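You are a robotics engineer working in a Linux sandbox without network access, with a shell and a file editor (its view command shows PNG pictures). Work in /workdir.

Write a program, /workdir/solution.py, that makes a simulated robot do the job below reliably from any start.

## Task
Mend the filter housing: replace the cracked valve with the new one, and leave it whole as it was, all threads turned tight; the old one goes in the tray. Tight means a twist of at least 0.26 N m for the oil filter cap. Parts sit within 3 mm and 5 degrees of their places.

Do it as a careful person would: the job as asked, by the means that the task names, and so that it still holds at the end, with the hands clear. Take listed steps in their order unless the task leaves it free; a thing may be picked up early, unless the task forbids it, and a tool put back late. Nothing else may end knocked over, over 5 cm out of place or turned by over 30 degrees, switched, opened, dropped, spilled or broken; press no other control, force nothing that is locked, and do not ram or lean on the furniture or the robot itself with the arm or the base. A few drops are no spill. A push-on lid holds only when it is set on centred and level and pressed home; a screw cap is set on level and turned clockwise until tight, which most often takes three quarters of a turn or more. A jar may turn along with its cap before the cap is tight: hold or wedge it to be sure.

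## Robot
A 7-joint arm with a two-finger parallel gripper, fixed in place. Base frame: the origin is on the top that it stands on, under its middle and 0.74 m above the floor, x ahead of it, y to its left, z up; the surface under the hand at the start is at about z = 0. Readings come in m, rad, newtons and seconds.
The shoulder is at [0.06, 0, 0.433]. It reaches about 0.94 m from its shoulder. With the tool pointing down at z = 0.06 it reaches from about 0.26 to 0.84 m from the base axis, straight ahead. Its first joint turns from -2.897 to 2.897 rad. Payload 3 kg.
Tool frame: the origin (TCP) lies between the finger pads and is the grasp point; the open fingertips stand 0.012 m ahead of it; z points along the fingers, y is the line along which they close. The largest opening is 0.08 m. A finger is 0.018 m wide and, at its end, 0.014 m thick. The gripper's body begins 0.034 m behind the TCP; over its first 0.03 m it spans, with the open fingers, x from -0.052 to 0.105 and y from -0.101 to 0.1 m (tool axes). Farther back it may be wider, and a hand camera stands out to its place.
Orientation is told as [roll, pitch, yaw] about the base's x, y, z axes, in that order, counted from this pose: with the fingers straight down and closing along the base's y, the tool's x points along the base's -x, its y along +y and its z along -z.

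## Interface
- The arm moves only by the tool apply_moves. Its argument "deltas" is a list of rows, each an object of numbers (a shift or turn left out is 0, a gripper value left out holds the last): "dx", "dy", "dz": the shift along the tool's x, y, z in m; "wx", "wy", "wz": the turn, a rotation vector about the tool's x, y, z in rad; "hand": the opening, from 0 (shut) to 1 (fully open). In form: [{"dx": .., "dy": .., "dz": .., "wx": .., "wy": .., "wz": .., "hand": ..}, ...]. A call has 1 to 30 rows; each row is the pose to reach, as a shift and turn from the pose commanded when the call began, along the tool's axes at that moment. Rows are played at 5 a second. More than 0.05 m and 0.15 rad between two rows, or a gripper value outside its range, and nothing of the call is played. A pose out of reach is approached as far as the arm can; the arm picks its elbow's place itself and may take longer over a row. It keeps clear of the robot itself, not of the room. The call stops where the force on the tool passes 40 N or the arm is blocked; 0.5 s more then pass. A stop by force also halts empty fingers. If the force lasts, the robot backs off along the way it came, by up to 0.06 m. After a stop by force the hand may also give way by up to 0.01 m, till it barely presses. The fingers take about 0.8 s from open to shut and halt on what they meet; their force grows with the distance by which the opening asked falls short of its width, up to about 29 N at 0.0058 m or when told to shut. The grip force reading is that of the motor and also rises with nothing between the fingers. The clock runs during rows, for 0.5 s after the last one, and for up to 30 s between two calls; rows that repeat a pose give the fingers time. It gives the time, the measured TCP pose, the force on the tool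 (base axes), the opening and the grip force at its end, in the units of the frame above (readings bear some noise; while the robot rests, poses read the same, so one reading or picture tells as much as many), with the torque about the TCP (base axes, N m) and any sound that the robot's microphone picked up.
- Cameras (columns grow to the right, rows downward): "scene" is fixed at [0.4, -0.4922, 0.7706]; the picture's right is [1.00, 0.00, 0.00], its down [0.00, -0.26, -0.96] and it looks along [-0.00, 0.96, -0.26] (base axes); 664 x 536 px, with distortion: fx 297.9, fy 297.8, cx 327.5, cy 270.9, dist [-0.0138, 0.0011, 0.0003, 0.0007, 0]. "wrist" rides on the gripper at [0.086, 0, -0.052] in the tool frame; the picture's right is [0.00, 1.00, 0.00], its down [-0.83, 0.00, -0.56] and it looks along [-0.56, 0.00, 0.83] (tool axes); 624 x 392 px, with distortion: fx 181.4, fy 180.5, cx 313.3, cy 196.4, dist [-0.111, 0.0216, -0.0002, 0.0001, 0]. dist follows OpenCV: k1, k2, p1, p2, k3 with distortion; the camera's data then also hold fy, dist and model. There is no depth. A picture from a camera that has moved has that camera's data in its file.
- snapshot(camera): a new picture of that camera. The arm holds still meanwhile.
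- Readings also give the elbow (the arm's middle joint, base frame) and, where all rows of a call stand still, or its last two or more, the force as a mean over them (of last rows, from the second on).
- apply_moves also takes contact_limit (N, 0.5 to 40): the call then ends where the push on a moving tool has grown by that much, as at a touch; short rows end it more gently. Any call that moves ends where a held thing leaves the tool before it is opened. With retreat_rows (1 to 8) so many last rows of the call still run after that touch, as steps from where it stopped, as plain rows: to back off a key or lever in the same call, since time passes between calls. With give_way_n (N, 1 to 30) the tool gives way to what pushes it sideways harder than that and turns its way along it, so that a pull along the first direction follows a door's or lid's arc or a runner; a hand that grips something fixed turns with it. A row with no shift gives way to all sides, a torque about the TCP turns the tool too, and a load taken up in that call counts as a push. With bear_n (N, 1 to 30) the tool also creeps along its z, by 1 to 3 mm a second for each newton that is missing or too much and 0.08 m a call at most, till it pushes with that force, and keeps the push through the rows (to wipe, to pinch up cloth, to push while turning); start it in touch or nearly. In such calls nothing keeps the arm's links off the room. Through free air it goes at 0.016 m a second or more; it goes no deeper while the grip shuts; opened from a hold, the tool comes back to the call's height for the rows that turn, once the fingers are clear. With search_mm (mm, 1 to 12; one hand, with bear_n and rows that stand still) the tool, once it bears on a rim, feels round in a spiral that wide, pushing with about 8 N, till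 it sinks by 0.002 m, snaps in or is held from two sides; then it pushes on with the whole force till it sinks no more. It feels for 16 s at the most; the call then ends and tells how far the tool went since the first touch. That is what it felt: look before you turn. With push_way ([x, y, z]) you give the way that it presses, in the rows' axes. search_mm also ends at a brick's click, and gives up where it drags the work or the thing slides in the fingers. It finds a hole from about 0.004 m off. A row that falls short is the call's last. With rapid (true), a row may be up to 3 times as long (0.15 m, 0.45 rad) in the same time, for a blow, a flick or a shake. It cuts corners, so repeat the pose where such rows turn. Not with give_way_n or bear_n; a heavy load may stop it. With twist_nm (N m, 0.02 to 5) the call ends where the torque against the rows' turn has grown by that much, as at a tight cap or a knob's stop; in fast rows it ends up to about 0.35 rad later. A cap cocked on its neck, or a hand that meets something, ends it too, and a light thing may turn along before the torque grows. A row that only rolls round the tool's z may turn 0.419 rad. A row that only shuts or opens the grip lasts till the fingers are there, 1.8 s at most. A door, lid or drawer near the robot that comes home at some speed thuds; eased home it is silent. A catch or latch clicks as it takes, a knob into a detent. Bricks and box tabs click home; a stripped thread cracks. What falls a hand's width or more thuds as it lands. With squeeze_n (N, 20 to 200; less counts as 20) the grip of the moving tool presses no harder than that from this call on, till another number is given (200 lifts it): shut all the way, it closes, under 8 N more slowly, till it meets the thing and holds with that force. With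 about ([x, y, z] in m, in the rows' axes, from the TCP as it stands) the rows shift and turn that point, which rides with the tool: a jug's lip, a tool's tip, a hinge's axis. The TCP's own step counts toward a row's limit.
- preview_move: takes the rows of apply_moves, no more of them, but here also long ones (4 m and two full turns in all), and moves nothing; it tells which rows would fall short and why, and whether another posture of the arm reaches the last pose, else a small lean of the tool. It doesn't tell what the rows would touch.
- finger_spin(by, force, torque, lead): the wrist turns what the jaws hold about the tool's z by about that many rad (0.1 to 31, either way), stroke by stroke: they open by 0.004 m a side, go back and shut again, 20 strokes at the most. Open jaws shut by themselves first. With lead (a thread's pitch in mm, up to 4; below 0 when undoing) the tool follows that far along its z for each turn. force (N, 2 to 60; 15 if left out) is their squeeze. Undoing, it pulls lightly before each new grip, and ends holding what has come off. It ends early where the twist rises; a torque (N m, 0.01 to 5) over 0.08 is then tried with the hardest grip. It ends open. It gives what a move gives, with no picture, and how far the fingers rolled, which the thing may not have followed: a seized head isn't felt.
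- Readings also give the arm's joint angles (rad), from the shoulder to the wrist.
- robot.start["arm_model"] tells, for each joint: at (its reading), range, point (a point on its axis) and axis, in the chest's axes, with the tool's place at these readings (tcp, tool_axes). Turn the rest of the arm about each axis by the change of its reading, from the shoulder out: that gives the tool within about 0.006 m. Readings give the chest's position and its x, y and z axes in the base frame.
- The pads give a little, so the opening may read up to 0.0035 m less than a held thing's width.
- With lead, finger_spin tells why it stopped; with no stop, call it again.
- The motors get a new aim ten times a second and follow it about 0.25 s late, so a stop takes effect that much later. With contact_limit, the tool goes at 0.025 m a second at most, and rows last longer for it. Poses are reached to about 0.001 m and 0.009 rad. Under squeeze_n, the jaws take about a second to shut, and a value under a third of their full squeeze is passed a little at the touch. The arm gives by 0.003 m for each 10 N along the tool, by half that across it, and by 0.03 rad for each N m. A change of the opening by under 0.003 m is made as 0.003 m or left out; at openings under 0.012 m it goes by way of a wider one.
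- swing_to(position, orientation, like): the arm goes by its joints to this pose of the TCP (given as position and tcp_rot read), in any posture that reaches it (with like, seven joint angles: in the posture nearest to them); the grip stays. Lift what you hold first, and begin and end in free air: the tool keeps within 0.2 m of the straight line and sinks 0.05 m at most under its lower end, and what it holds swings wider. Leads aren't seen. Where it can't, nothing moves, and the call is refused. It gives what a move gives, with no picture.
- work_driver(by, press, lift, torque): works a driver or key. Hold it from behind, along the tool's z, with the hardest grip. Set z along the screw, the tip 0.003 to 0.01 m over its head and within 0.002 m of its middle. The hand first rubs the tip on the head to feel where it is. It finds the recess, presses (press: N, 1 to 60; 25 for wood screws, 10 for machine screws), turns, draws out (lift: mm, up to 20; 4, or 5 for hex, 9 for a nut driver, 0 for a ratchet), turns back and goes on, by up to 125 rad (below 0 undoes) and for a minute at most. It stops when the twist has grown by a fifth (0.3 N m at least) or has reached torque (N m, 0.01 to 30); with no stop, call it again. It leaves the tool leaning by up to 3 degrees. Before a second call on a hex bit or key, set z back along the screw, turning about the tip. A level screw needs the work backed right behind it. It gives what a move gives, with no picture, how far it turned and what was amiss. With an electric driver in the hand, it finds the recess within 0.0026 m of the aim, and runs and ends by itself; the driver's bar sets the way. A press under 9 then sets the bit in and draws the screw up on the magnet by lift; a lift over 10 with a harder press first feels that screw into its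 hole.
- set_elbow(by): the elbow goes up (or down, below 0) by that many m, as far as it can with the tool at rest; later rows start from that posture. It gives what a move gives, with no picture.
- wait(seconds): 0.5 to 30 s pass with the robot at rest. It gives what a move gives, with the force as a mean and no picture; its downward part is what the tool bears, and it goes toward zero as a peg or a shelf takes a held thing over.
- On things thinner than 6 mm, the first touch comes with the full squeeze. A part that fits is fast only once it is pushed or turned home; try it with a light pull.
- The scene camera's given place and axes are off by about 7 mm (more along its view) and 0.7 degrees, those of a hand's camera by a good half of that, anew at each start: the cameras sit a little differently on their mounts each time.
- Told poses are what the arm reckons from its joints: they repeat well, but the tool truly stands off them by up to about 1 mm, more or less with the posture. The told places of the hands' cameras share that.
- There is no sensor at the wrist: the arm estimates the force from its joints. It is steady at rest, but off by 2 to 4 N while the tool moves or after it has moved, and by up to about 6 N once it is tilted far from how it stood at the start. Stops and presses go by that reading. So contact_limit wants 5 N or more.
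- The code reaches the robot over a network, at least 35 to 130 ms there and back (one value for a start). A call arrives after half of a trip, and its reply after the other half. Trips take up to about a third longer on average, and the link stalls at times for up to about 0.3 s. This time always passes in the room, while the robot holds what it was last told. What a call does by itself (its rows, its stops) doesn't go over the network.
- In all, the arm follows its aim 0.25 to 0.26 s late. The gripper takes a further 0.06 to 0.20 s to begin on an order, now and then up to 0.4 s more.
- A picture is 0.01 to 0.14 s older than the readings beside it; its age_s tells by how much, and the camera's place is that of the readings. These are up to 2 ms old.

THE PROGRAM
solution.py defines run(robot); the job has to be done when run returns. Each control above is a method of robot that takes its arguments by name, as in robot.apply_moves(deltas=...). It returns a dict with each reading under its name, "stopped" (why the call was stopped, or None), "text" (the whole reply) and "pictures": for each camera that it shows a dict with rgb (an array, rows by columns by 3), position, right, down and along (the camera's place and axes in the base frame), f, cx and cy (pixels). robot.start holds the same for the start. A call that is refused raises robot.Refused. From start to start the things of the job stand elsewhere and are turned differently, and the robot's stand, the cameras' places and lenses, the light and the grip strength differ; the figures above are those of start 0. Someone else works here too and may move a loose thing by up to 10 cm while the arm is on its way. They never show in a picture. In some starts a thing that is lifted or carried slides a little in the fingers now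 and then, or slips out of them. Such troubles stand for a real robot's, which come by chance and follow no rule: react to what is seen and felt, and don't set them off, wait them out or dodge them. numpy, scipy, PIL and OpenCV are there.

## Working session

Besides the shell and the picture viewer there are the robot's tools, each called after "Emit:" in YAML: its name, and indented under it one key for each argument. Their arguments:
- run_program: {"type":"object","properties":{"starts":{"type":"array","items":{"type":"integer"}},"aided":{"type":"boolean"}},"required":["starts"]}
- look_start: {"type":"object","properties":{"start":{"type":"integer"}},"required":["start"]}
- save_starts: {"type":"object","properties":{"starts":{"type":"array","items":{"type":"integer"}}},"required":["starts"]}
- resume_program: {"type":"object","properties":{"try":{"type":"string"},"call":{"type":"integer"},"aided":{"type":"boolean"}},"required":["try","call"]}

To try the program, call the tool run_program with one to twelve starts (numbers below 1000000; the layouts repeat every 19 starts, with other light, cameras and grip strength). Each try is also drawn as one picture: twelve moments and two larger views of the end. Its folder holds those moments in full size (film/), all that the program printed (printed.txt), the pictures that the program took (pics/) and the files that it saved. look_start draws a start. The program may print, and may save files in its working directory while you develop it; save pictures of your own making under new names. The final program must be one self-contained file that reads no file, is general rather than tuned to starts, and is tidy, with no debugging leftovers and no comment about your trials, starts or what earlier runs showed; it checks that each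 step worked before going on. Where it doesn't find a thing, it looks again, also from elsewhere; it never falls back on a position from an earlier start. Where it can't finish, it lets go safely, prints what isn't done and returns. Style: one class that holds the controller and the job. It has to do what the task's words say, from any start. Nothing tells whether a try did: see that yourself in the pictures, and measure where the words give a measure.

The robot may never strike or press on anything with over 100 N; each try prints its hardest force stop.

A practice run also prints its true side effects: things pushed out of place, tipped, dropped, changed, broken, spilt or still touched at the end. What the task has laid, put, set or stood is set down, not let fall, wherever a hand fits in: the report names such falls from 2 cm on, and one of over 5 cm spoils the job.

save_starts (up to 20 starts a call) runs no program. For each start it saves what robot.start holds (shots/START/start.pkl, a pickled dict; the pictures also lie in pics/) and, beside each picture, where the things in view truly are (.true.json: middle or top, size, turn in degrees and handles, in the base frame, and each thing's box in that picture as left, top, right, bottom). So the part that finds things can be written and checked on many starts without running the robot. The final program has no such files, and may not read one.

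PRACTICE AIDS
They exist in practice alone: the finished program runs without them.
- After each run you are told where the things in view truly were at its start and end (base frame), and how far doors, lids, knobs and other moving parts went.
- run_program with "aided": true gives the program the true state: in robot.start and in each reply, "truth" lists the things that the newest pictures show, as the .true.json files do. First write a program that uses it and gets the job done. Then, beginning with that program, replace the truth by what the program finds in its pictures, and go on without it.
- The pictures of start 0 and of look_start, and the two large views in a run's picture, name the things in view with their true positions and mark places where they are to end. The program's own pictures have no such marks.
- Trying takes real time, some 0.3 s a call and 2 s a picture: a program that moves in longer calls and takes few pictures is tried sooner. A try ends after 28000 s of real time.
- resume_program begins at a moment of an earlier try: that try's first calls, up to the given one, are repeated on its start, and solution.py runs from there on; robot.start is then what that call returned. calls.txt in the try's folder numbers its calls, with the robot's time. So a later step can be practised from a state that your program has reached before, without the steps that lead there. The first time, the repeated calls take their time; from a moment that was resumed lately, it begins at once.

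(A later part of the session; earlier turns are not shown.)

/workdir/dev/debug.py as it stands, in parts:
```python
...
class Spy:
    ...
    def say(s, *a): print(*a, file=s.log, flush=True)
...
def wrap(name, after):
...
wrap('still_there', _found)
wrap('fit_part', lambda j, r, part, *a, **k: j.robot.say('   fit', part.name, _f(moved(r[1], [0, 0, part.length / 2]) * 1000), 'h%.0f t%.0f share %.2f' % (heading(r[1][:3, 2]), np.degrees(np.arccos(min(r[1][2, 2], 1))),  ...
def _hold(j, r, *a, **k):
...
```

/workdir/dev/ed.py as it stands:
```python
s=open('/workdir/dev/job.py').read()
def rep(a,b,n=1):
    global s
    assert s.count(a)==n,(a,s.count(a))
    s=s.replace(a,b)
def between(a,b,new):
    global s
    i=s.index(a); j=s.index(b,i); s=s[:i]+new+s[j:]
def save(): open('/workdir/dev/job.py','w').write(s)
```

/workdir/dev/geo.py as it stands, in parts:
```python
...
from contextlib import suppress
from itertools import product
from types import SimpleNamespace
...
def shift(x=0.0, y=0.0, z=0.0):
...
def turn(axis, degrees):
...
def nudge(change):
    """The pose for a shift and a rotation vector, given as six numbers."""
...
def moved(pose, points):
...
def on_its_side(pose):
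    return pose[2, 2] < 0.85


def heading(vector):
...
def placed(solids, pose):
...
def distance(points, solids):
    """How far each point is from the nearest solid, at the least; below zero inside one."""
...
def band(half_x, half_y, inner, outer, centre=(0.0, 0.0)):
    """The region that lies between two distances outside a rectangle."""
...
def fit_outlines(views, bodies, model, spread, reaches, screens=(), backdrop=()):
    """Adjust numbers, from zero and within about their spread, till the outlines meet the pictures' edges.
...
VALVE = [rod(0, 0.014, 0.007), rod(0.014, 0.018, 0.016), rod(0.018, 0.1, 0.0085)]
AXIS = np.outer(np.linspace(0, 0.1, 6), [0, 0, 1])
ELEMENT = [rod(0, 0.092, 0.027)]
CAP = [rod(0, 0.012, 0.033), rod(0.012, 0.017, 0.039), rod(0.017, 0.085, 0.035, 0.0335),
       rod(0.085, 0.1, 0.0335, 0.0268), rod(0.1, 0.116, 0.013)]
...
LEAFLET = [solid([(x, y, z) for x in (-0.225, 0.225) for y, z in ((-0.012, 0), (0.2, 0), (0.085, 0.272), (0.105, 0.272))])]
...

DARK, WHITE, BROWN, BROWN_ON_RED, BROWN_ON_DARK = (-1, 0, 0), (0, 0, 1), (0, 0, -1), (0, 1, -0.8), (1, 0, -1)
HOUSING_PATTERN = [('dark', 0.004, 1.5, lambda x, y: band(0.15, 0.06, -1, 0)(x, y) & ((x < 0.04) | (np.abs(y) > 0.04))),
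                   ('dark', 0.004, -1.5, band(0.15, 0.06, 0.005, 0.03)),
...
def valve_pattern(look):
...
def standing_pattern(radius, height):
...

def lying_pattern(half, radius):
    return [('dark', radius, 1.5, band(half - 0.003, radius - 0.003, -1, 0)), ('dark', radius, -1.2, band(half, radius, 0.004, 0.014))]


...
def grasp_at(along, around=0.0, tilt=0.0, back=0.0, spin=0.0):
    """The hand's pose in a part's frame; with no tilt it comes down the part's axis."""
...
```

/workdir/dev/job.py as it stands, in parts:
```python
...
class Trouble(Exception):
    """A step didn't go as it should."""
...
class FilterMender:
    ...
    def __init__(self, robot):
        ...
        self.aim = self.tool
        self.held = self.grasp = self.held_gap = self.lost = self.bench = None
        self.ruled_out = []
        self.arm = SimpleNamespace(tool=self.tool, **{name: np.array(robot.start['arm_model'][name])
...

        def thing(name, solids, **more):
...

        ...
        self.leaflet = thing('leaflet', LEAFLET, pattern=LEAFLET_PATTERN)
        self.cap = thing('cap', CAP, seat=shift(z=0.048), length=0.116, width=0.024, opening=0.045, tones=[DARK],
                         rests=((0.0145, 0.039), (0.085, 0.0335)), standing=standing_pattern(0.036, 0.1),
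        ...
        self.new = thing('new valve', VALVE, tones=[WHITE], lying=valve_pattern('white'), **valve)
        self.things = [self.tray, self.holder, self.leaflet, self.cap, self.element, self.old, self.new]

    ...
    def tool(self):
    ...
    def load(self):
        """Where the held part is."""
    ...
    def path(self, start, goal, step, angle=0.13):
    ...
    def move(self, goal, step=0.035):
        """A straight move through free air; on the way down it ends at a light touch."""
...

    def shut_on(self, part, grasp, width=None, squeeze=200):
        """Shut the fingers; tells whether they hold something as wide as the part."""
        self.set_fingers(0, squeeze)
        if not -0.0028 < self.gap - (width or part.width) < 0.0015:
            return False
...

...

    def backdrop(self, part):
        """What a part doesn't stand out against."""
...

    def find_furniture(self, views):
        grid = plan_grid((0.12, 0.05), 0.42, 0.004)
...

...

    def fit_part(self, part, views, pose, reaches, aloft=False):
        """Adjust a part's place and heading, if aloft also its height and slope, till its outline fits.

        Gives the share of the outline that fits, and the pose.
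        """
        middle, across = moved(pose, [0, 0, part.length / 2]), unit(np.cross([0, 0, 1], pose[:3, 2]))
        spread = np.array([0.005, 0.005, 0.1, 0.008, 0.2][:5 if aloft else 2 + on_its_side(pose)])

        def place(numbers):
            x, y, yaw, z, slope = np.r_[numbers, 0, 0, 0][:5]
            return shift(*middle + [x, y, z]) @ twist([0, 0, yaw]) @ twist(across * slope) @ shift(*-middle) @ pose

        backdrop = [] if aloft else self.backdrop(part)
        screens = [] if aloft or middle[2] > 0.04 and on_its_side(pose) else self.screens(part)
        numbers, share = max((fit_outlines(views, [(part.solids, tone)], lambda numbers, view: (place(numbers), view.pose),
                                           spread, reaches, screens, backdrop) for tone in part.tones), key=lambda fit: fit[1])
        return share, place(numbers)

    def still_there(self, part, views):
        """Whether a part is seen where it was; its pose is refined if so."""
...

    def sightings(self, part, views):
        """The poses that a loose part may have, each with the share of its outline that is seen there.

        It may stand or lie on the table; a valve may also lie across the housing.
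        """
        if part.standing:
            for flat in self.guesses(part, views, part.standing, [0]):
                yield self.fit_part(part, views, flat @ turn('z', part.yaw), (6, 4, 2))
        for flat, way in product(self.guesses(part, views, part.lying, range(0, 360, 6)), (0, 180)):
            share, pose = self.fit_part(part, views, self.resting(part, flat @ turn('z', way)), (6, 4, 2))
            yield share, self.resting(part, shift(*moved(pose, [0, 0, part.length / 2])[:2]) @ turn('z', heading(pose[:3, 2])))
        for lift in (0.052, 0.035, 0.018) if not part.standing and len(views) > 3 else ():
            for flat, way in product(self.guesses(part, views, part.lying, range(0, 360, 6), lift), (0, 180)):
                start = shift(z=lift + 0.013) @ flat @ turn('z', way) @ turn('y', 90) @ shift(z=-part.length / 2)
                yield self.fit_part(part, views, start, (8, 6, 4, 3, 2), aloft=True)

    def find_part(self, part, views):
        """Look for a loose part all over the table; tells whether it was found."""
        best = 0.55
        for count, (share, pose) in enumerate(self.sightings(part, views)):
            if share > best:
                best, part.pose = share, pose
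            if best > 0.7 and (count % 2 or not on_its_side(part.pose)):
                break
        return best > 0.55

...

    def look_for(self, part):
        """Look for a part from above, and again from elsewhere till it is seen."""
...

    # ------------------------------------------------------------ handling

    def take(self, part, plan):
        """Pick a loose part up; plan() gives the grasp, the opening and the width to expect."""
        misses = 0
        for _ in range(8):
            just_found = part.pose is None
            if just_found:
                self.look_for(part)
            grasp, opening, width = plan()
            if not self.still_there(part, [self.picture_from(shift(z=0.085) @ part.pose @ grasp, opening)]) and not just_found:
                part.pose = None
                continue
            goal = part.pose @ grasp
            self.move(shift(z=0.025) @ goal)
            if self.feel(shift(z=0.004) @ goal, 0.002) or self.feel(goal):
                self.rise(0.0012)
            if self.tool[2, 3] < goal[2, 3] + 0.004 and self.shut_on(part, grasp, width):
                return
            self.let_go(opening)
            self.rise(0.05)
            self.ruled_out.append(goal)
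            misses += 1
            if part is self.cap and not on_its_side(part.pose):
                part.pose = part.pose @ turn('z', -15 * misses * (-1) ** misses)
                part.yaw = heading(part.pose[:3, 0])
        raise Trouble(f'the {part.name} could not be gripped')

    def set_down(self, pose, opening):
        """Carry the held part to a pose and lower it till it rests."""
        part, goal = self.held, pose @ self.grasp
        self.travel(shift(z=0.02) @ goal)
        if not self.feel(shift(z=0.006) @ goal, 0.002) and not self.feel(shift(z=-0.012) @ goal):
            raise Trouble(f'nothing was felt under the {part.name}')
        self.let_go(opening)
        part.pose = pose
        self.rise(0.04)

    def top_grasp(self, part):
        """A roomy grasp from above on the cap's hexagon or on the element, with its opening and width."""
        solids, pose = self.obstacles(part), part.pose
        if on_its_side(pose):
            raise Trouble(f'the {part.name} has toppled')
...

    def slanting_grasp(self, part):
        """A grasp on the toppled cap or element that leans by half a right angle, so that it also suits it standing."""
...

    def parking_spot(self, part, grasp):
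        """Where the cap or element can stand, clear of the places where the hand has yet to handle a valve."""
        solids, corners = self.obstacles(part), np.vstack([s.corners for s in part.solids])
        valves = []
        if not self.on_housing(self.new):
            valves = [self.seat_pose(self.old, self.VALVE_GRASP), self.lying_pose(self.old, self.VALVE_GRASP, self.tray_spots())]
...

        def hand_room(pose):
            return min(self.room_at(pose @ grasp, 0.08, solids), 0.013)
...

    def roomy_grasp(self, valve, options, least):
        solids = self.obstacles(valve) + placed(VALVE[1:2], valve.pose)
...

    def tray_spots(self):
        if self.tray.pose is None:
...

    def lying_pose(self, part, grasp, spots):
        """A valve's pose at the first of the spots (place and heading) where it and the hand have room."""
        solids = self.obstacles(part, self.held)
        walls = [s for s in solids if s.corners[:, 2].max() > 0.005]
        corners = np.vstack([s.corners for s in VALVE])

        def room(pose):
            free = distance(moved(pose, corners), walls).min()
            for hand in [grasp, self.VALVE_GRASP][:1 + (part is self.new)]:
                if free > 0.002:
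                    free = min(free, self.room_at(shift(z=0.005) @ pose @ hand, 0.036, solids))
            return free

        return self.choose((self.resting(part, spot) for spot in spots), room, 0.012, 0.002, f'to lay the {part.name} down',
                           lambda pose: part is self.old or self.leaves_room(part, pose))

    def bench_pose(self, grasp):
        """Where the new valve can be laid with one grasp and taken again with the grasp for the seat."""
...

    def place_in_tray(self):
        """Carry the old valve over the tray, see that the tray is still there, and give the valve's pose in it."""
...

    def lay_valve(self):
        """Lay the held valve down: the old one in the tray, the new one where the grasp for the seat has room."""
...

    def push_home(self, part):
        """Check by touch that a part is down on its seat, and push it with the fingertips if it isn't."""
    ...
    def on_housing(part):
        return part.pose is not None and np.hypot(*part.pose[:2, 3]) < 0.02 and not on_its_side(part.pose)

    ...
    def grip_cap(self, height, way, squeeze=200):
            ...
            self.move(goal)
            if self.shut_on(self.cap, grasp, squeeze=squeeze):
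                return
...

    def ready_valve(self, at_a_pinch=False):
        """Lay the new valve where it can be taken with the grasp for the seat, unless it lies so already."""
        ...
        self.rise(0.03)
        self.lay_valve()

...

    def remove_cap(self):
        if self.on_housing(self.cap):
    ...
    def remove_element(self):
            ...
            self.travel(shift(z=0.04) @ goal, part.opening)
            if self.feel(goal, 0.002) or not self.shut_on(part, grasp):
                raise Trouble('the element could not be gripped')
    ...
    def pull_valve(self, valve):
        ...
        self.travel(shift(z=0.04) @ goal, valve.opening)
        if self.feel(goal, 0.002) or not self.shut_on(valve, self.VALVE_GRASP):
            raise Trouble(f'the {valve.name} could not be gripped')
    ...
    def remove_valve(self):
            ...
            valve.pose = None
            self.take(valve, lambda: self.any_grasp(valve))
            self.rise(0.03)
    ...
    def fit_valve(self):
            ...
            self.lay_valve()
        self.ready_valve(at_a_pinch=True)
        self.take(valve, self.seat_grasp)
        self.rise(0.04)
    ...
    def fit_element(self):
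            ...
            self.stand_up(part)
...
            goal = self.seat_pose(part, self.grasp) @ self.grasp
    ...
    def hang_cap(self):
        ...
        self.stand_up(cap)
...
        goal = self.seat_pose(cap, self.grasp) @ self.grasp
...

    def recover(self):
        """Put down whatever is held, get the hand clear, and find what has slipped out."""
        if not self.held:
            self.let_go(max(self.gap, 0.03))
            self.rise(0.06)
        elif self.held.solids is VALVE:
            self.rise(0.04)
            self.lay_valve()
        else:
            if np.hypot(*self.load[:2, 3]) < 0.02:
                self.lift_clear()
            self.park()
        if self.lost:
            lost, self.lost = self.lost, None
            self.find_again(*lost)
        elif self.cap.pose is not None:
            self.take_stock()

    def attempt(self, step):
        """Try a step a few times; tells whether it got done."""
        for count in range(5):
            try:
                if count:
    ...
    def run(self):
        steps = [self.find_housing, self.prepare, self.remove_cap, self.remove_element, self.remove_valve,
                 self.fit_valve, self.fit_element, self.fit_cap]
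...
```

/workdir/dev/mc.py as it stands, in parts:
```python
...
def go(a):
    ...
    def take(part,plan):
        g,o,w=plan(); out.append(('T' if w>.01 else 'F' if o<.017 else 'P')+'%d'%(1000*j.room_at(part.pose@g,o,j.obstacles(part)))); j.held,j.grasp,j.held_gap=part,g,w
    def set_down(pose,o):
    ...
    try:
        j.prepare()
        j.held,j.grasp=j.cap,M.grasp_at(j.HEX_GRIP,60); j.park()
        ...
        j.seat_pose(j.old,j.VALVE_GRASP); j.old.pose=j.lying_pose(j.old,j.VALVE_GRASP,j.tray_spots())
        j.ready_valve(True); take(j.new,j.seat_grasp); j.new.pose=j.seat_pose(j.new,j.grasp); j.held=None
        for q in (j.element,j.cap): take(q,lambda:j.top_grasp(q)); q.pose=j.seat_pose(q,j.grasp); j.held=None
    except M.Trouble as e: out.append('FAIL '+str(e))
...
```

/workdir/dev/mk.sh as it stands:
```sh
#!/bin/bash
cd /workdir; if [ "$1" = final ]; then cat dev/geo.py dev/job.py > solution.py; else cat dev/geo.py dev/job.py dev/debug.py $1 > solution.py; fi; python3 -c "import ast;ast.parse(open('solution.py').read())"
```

View /workdir/tmp/s.png

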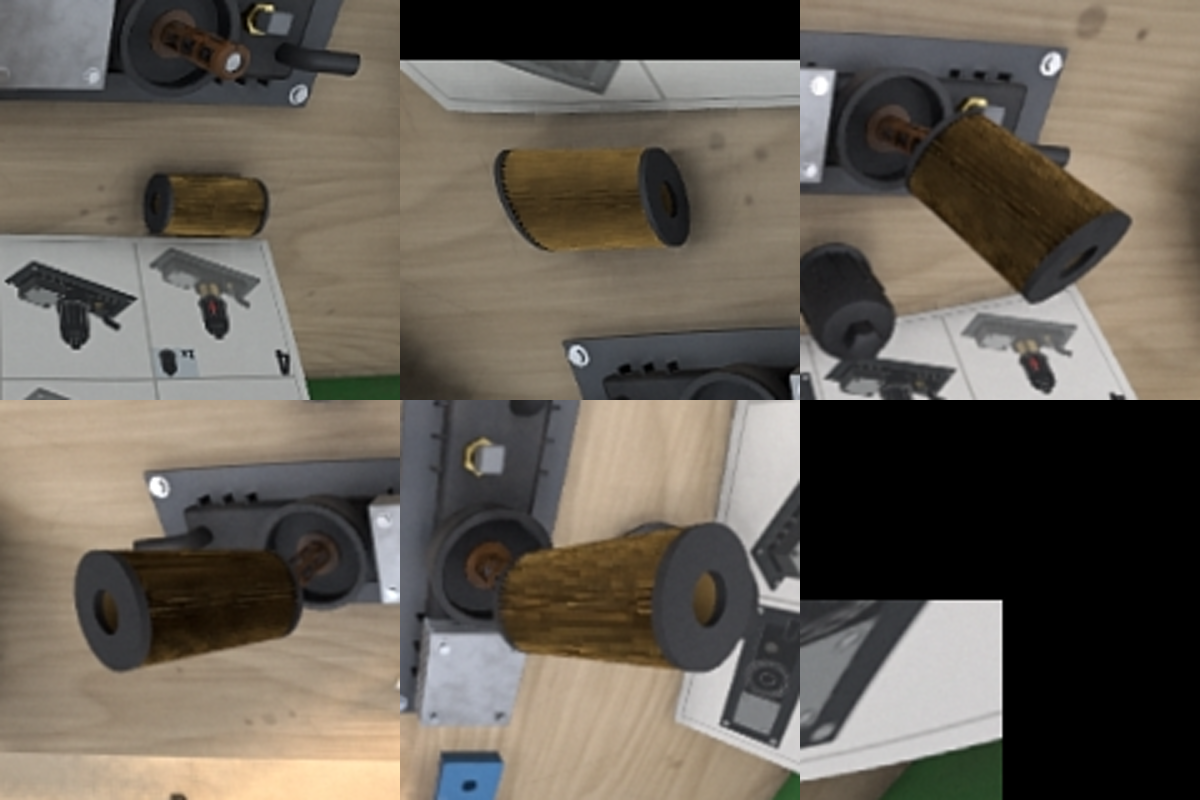

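```bash
cd /workdir && python3 - <<'E'
import sys; sys.path.insert(0,'/workdir/dev')
from ed import *
between("        self.cap = thing(","        self.things =",'''        self.cap = thing('cap', CAP, seat=shift(z=0.048), length=0.116, girth=0.068, rests=((0.0145, 0.039), (0.085, 0.0335)),
                         slant=grasp_at(0.08, 0, -45, 0.005), width=0.024, opening=0.045, tones=[DARK],
                         standing=standing_pattern(0.036, 0.1), lying=lying_pattern(0.05, 0.035, 'dark'))
        self.element = thing('element', ELEMENT, seat=shift(z=0.046), length=0.092, girth=0.054, rests=((0, 0.027), (0.092, 0.027)),
                             slant=grasp_at(0.07, 0, -45, 0.004), width=0.053, opening=0.08, tones=[DARK, BROWN],
                             standing=standing_pattern(0.027, 0.092), lying=lying_pattern(0.046, 0.027, 'dark', 'brown'))
        valve = dict(seat=shift(z=0.028), length=0.1, girth=0.018, rests=((0.016, 0.016), (0.098, 0.009)),
                     slant=self.VALVE_GRASP, opening=0.04, standing=None)
        self.old = thing('old valve', VALVE, tones=[BROWN_ON_RED, BROWN, BROWN_ON_DARK], lying=valve_pattern('brown'), **valve)
        self.new = thing('new valve', VALVE, tones=[WHITE], lying=valve_pattern('white'), **valve)
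''')
rep("def shut_on(self, part, grasp, width=None, squeeze=200):","def shut_on(self, part, grasp, width, squeeze=200):")
rep("self.gap - (width or part.width) < 0.0015","self.gap - width < 0.0015")
rep("self.shut_on(self.cap, grasp, squeeze=squeeze)","self.shut_on(self.cap, grasp, self.cap.width, squeeze)")
rep("not self.shut_on(part, grasp):","not self.shut_on(part, grasp, part.width):")
rep("self.shut_on(valve, self.VALVE_GRASP):","self.shut_on(valve, self.VALVE_GRASP, valve.girth):")
rep("self.held = self.grasp = self.held_gap = self.lost = self.bench = None\n        self.ruled_out = []","self.held = self.grasp = self.held_gap = self.lost = None\n        self.ruled_out, self.reserved = [], []")

between("    def backdrop","    def find_furniture",'''    def backdrop(self, part, height):
        """What a part, with its middle at a height, doesn't stand out against."""
        if part is self.new:
            return [] if self.leaflet.pose is None else placed(LEAFLET, self.leaflet.pose @ shift(y=0.012))
        if part is self.old and height > 0.025:
            return []
        return self.obstacles(part, self.leaflet, self.tray, self.new)

''')
between("    def fit_part","    def still_there",'''    def fit_part(self, part, views, pose, reaches, aloft=False):
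        """Adjust a part's place and heading, if aloft also its height and lean, till its outline fits.

        Gives the share of the outline that fits, and the pose.
        """
        middle = moved(pose, [0, 0, part.length / 2])
        free = np.eye(6)[[0, 1, 2, 3, 4, 5] if aloft else [0, 1, 5] if on_its_side(pose) else [0, 1]]
        screens, backdrop = self.screens(part), self.backdrop(part, middle[2])

        def place(numbers):
            return shift(*middle) @ nudge(numbers @ free) @ shift(*-middle) @ pose

        numbers, share = max((fit_outlines(views, [(part.solids, tone)], lambda numbers, view: (place(numbers), view.pose),
                                           free @ [0.005, 0.005, 0.008, 0.15, 0.15, 0.1], reaches, screens, backdrop)
                              for tone in part.tones), key=lambda fit: fit[1])
        return share, place(numbers)

''')
between("    def sightings","    def find_part",'''    def sightings(self, part, views):
        """The poses that a loose part may have, each with the share of its outline that is seen there.

        It may stand or lie on the table, hang askew on what stands in the housing, or lie across the housing.
        """
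        if part.standing:
            for flat in self.guesses(part, views, part.standing, [0]):
                yield self.fit_part(part, views, flat @ turn('z', part.yaw), (6, 4, 2))
        for flat in self.guesses(part, views, part.lying, range(0, 360, 6)):
            share, pose = max((self.fit_part(part, views, self.resting(part, flat @ turn('z', way)), (6, 4, 2)) for way in (0, 180)),
                              key=lambda fit: fit[0])
            yield share, self.resting(part, shift(*moved(pose, [0, 0, part.length / 2])[:2]) @ turn('z', heading(pose[:3, 2])))
        if len(views) < 4:
            return
        if part.standing:
            for lean, way in [(0, 0), *product([20], range(0, 360, 60))]:
                hung = shift(z=0.125) @ turn('z', way) @ turn('y', lean) @ turn('z', part.yaw - way)
                yield self.fit_part(part, views, hung, (14, 10, 6, 4, 3, 2), aloft=True)
            return
        for lift in (0.052, 0.035, 0.018):
            for flat in self.guesses(part, views, part.lying, range(0, 360, 6), lift):
                yield max((self.fit_part(part, views, shift(z=lift) @ self.resting(part, flat @ turn('z', way)), (8, 6, 4, 3, 2), True)
                           for way in (0, 180)), key=lambda fit: fit[0])

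''')
between("        for count, (share, pose) in enumerate","        return best > 0.55",'''        for share, pose in self.sightings(part, views):
            if share > best:
                best, part.pose = share, pose
            if best > 0.7:
                break
''')
between("    def look_for","    # ------------------------------------------------------------ handling",'''    def look_for(self, part, last_held=None):
        """Look for a part from above, and again from elsewhere till it is seen.

        One that was last held over the housing may have dropped back onto it, which is found by touch.
        """
        part.pose = None
        views = self.take_stock()
        if self.find_part(part, views):
            return
        views += self.survey(self.LOOKOUTS[1])
        if self.find_part(part, views):
            return
        if last_held is not None and np.hypot(*last_held[:2, 3]) < 0.03:
            top = part.seat[2, 3] + part.length
            height = self.probe(last_held[2, 3] + part.length + 0.005, top - 0.006)
            self.rise(0.02)
            if height > top - 0.003:
                part.pose = shift(z=height - top) @ part.seat @ turn('z', part.yaw)
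                return
        if not self.find_part(part, views + self.survey(self.LOOKOUTS[2])):
            raise Trouble(f'the {part.name} was not found')

''')
between("    def take(self","    def set_down",'''    def take(self, part, plan):
        """Pick a loose part up; plan(part) gives the grasp, the opening and the width to expect."""
        misses = 0
        for _ in range(8):
            just_found = part.pose is None
            if just_found:
                self.look_for(part)
            try:
                grasp, opening, width = plan(part)
            except NoRoom:
                if not self.make_room(part, plan):
                    raise
                continue
            if not self.still_there(part, [self.picture_from(self.above(part, grasp, 0.085), opening)]) and not just_found:
                part.pose = None
                continue
            goal = part.pose @ grasp
            self.move(self.above(part, grasp, 0.025))
            if self.feel(self.above(part, grasp, 0.004), 0.002) or self.feel(goal):
                self.rise(0.0012)
            if self.tool[2, 3] < goal[2, 3] + 0.004 and self.shut_on(part, grasp, width):
                return
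            self.let_go(opening)
            self.move(self.above(part, grasp, 0.05))
            self.ruled_out.append(goal)
            misses += 1
            if part is self.cap and not on_its_side(part.pose):
                part.pose = part.pose @ turn('z', -15 * misses * (-1) ** misses)
                part.yaw = heading(part.pose[:3, 0])
        raise Trouble(f'the {part.name} could not be gripped')

    @staticmethod
    def above(part, grasp, by):
        """The hand's pose on its way to a grasp: straight above a lying part, along the axis of an upright one."""
        return shift(z=by) @ part.pose @ grasp if on_its_side(part.pose) else part.pose @ shift(z=by) @ grasp

    def make_room(self, part, plan):
        """Stand the cap or element elsewhere if it is in the way of a grasp; tells whether one was."""
        parked = [(other, other.pose) for other in (self.element, self.cap)
                  if other is not part and other.pose is not None and other.pose[2, 3] < 0.01 and not on_its_side(other.pose)]
        if self.reserved[1:]:
            return False
        try:
            for other, _ in parked:
                other.pose = None
            grasp, opening, _ = plan(part)
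        finally:
            for other, pose in parked:
                other.pose = pose
        self.reserved.append(part.pose @ grasp)
        blocking = [other for other, pose in parked if self.clearance(part.pose @ grasp, opening, placed(other.solids, pose)) < 0.006]
        for other in blocking:
            self.take(other, self.top_grasp)
            self.park()
        return bool(blocking)

''')
between("    def slanting_grasp","    def parking_spot","")
between("        valves = []\n        if not self.on_housing(self.new):","        def hand_room",'''        hands = []
        if not self.on_housing(self.new):
            valves = [self.seat_pose(self.old, self.VALVE_GRASP), self.lying_pose(self.old, self.VALVE_GRASP, self.tray_spots())]
            hands = self.reserved + [pose @ self.VALVE_GRASP for pose in valves + [self.new.pose] if pose is not None]

        def room(spot):
            free, body = distance(moved(spot, corners), solids).min(), placed(part.solids, spot)
            for hand in hands:
                if free > 0.003:
                    free = min(free, self.clearance(hand, 0.04, body, floor=-1))
            return min(free, hand_room(turned(spot))) if free > 0.003 else -1

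''')
between("    def roomy_grasp","    def tray_spots",'''    def roomy_grasp(self, part, options, least):
        solids = self.obstacles(part) + placed(part.solids[1:2], part.pose)
        return self.choose(options, lambda option: self.room_at(part.pose @ option[0], option[1], solids), 0.012, least,
                           f'to grip the {part.name}')

    def any_grasp(self, part, at_a_pinch=True):
        """A way to pick up a lying part: across its body; a valve also by its flange's faces, beside or above the tube."""
        if part.solids is not VALVE:
            return self.roomy_grasp(part, [(grasp_at(share * part.length, around, -90, part.girth / 2 - 0.026, spin), 0.08, part.girth)
                                           for around, share, spin in product((0, 15, -15, 30, -30), (0.5, 0.4, 0.65), (0, 180))], 0)
        options = []
        for opening, arounds in ((0.034, [0]), (0.028, [0]), (0.027, [10, -10, 18, -18])):
            grasps = (grasp_at(along, around, tilt, 0, spin) for along, around, tilt, spin in product(
                (0.05, 0.04, 0.065, 0.033, 0.085), arounds, (-90, -75, -105, -60, -120), (0, 180)))
            options += self.deepest(part.pose, grasps, opening, part.girth)
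        pinches = list(product((0, 15, -15, 30, -30, 45, -45), (90, 270)))
        lowest = moved(part.pose, [0, 0, 0.016])[2] - 0.013
        options += self.deepest(part.pose, (grasp_at(0.016, around, -90, 0, spin) @ shift(x=side) for around, spin in pinches
                                            for side in (0.0192, -0.0192)), 0.016, 0.004, lowest)
        try:
            return self.roomy_grasp(part, options, 0.003)
        except NoRoom:
            if not at_a_pinch:
                raise
        options += [(grasp_at(0.016, around, -90, 0.0225, spin), 0.018, 0.004) for around, spin in pinches]
        return self.roomy_grasp(part, options, -0.004)

    def slanting_grasp(self, part, least=0.005):
        """The grasp near a lying part's head that also suits it upright; the element is alike at both ends."""
        if part is self.element:
            part.pose = max(part.pose, part.pose @ shift(z=part.length) @ turn('x', 180),
                            key=lambda pose: self.room_at(pose @ part.slant, 0.08, self.obstacles(part)))
        if part.solids is not VALVE:
            return self.roomy_grasp(part, [(part.slant, 0.08, part.girth)], least)
        return self.roomy_grasp(part, [option for opening in (0.036, 0.029) for option in self.deepest(
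            part.pose, (grasp_at(0.085, 0, tilt) for tilt in (-70, -75)), opening, part.girth)], least)

''')
between("    def lying_pose","    def place_in_tray",'''    def lying_pose(self, part, grasp, spots):
        """A part's pose at the first of the spots (place and heading) where it and the hand have room."""
        solids = self.obstacles(part, self.held)
        walls = [s for s in solids if s.corners[:, 2].max() > 0.005]
        corners = np.vstack([s.corners for s in part.solids])

        def room(pose):
            free = distance(moved(pose, corners), walls).min()
            for hand in [grasp] if part is self.old else [grasp, part.slant]:
                if free > 0.002:
                    free = min(free, self.room_at(shift(z=0.005) @ pose @ hand, min(2 * part.girth, 0.08), solids))
            return free

        return self.choose((self.resting(part, spot) for spot in spots), room, 0.012, 0.002, f'to lay the {part.name} down',
                           lambda pose: part is not self.new or self.leaves_room(part, pose))

''')
between("    def lay_valve","    def push_home",'''    def lay_down(self):
        """Lay the held part down: the old valve in the tray, any other where its slanting grasp has room."""
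        part = self.held
        self.grasp = turn('z', 180 - heading(-self.grasp[:3, 2])) @ self.grasp
        self.set_down(self.place_in_tray() if part is self.old else self.lying_pose(part, self.grasp, BENCH), self.held_gap + 0.014)

    def lay_handy(self, part, at_a_pinch=True):
        """Lay a part where it can be taken with its slanting grasp, unless it lies so already."""
        if part.pose is None:
            self.look_for(part)
        with suppress(NoRoom):
            self.slanting_grasp(part, 0.008)
            return
        self.take(part, partial(self.any_grasp, at_a_pinch=at_a_pinch))
        self.rise(0.03)
        self.lay_down()

    def stand_up(self, part):
        """See to it that the loose cap or element stands on the table."""
        if part.pose is None:
            self.look_for(part)
        if on_its_side(part.pose):
            self.lay_handy(part)
            self.take(part, self.slanting_grasp)
            self.park()
        elif part.pose[2, 3] > 0.01:
            self.take(part, self.top_grasp)
            self.move(self.above(part, self.grasp, 0.025), 0.004)
            self.park()

''')
between("    def ready_valve","    def remove_cap",'''    def lay_out_valve(self):
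        """Lay the new valve handy while the table is free; if the hand has no room for that yet, keep a place for it."""
        try:
            self.lay_handy(self.new, at_a_pinch=False)
        except NoRoom:
            if self.held:
                raise
            self.reserved.append(self.lying_pose(self.new, self.VALVE_GRASP, BENCH) @ self.VALVE_GRASP)

''')
s=__import__('ed'); s.s=s.s.replace("self.lay_valve()","self.lay_down()").replace("self.prepare,","self.lay_out_valve,")
rep("self.ready_valve(at_a_pinch=True)\n        self.take(valve, self.seat_grasp)","self.lay_handy(valve)\n        self.take(valve, self.slanting_grasp)")
rep("self.take(valve, lambda: self.any_grasp(valve))","self.take(valve, self.any_grasp)")
rep("self.take(part, lambda: self.top_grasp(part))","self.take(part, self.top_grasp)")
rep("self.take(cap, lambda: self.top_grasp(cap))","self.take(cap, self.top_grasp)")
rep("return part.pose is not None and np.hypot(*part.pose[:2, 3]) < 0.02 and not on_its_side(part.pose)",
    "return part.pose is not None and np.linalg.norm(moved(part.pose, AXIS)[:, :2], axis=1).max() < 0.01")
between("    def recover(self)","    def attempt",'''    def recover(self):
        """Put down whatever is held, get the hand clear, and take stock."""
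        if not self.held:
            self.let_go(max(self.gap, 0.03))
            self.rise(max(0.3 - self.tool[2, 3], 0.02))
        elif self.grasp[2, 2] > -0.6:
            self.rise(0.04)
            self.lay_down()
        else:
            if np.hypot(*self.load[:2, 3]) < 0.02:
                self.lift_clear()
            self.park()
        if self.lost:
            part, last_held = self.lost
            if part is self.cap:
                part.yaw = heading(last_held[:3, 0])
            self.look_for(part, last_held)
            self.lost = None
        elif self.cap.pose is not None:
            self.take_stock()

''')
rep("""        if self.reserved[1:]:
            return False
""","""        if not parked or len(self.reserved) > 3:
            return False
""")
save()
g=open('dev/geo.py').read()
g=g.replace("pose[2, 2] < 0.85","pose[2, 2] < 0.7").replace("from itertools import product","from functools import partial\nfrom itertools import product")
g=g.replace('''def lying_pattern(half, radius):
    return [('dark', radius, 1.5, band(half - 0.003, radius - 0.003, -1, 0)), ('dark', radius, -1.2, band(half, radius, 0.004, 0.014))]''',
'''def lying_pattern(half, radius, *shades):
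    return [term for look in shades for term in (
        (look, radius, 1.5, band(half - 0.003, radius - 0.003, -1, 0)), (look, radius, -1.2, band(half, radius, 0.004, 0.014)))]''')
g=g.replace('''
DARK, WHITE,''','''# Places and headings to lay a part.
BENCH = [shift(x, y) @ turn('z', yaw) for y in (-0.16, -0.14, 0.13) for x in np.arange(0.1, -0.14, -0.02)
         for yaw in (0, 180, 30, -30, 60, -60, 90, -90)]

DARK, WHITE,''')
open('dev/geo.py','w').write(g)
m=open('dev/mc.py').read().replace("g,o,w=plan();","g,o,w=plan(part);").replace("j.prepare()","j.held_gap=.03; j.lay_out_valve()").replace("j.ready_valve(True); take(j.new,j.seat_grasp)","j.lay_handy(j.new); take(j.new,j.slanting_grasp)").replace("take(q,lambda:j.top_grasp(q))","take(q,j.top_grasp)")
open('dev/mc.py','w').write(m)
d=open('dev/debug.py').read()
d=d.replace("wrap('fit_part', lambda j, r, part, *a, **k: j.robot.say(","wrap('fit_part', lambda j, r, part, *a, **k: r[0] > .45 and j.robot.say(")
open('dev/debug.py','w').write(d)
E
grep -n "bench_pose\|self.bench\|seat_grasp\|find_again\|ready_valve" dev/job.py; dev/mk.sh dev/x2.py; OMP_NUM_THREADS=1 OPENBLAS_NUM_THREADS=1 python3 dev/mc.py 1 | cut -c1-110
```

```text
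0 cap(-150,140)r14 ele(-70,110)r15 T14 T15 T14 cpu 1
1 T11 new(100,-160)h-30r17 cap(-150,-125)r13 ele(-130,110)r15 T12 T15 T13 cpu 2
2 F4 new(100,-160)h0r23 cap(-90,-195)r13 ele(-150,140)r13 T13 T14 T13 cpu 3
3 T6 new(80,-160)h0r12 cap(-150,140)r18 ele(-70,110)r15 T13 T15 T26 cpu 1
4 T10 new(80,-160)h-30r13 cap(10,140)r32 ele(-150,110)r14 T12 T14 T32 cpu 1
5 T12 new(80,-160)h0r12 cap(-130,-165)r13 ele(-70,-125)r15 T13 T15 T13 cpu 2
6 T6 new(80,-160)h-60r12 cap(370,20)r60 ele(-70,-195)r6 T12 T16 T69 cpu 3
7 F17 new(100,-160)h180r32 cap(170,110)r35 ele(-150,110)r26 T18 T23 T35 cpu 2
8 F15 new(100,-160)h0r23 cap(-110,-195)r17 ele(-70,-125)r15 T13 T13 T17 cpu 2
9 F7 new(100,-160)h180r32 cap(-150,110)r13 ele(-130,-125)r13 T18 T13 T21 cpu 2
10 T15 new(100,-160)h0r20 cap(-110,-165)r16 ele(-150,110)r16 T13 T33 T16 cpu 2
11 T13 new(100,-160)h0r20 cap(-150,140)r29 ele(-70,110)r15 T13 T15 T40 cpu 1
12 F14 new(100,-160)h0r23 cap(-150,-125)r17 ele(50,110)r13 T13 T13 T17 cpu 2
13 T12 new(100,-160)h0r20 cap(-90,-165)r13 ele(330,110)r6 T13 T44 T13 cpu 3
14 cap(-130,-125)r13 ele(-150,110)r14 F4 new(60,-160)h90r30 T10 T34 T13 cpu 3
15 T5 new(100,-160)h-60r20 cap(-150,110)r17 ele(-70,-125)r14 T12 T14 T17 cpu 3
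16 T15 new(100,-160)h0r18 cap(-130,-195)r13 ele(-90,-125)r15 T13 T13 T13 cpu 2
17 F10 new(100,-160)h180r35 cap(-150,110)r27 ele(-110,-125)r16 T17 T16 T27 cpu 3
18 T13 new(100,-160)h0r20 cap(-150,140)r14 ele(-70,110)r15 T13 T15 T24 cpu 1
```

```bash
cd /workdir && cat dev/mk.sh && wc -l dev/*.py solution.py
```

```text
#!/bin/bash
cd /workdir; if [ "$1" = final ]; then cat dev/geo.py dev/job.py > solution.py; else cat dev/geo.py dev/job.py dev/debug.py $1 > solution.py; fi; python3 -c "import ast;ast.parse(open('solution.py').read())"
    65 dev/debug.py
     9 dev/ed.py
   380 dev/geo.py
  1054 dev/job.py
   618 dev/job_v1.py
   858 dev/job_v2.py
    33 dev/mc.py
    18 dev/ov.py
    75 dev/p1.py
    52 dev/p2.py
    22 dev/pv.py
    10 dev/t1.py
    27 dev/t10.py
     6 dev/t11.py
    18 dev/t12.py
    15 dev/t13.py
     8 dev/t14.py
    13 dev/t15.py
    13 dev/t16.py
    22 dev/t17.py
    21 dev/t18.py
    12 dev/t19.py
    20 dev/t2.py
    12 dev/t20.py
    11 dev/t21.py
    13 dev/t3.py
    11 dev/t4.py
    22 dev/t5.py
    15 dev/t6.py
    26 dev/t7.py
    20 dev/t8.py
    18 dev/t9.py
    11 dev/x1.py
    26 dev/x2.py
  1525 solution.py
  5079 total
```

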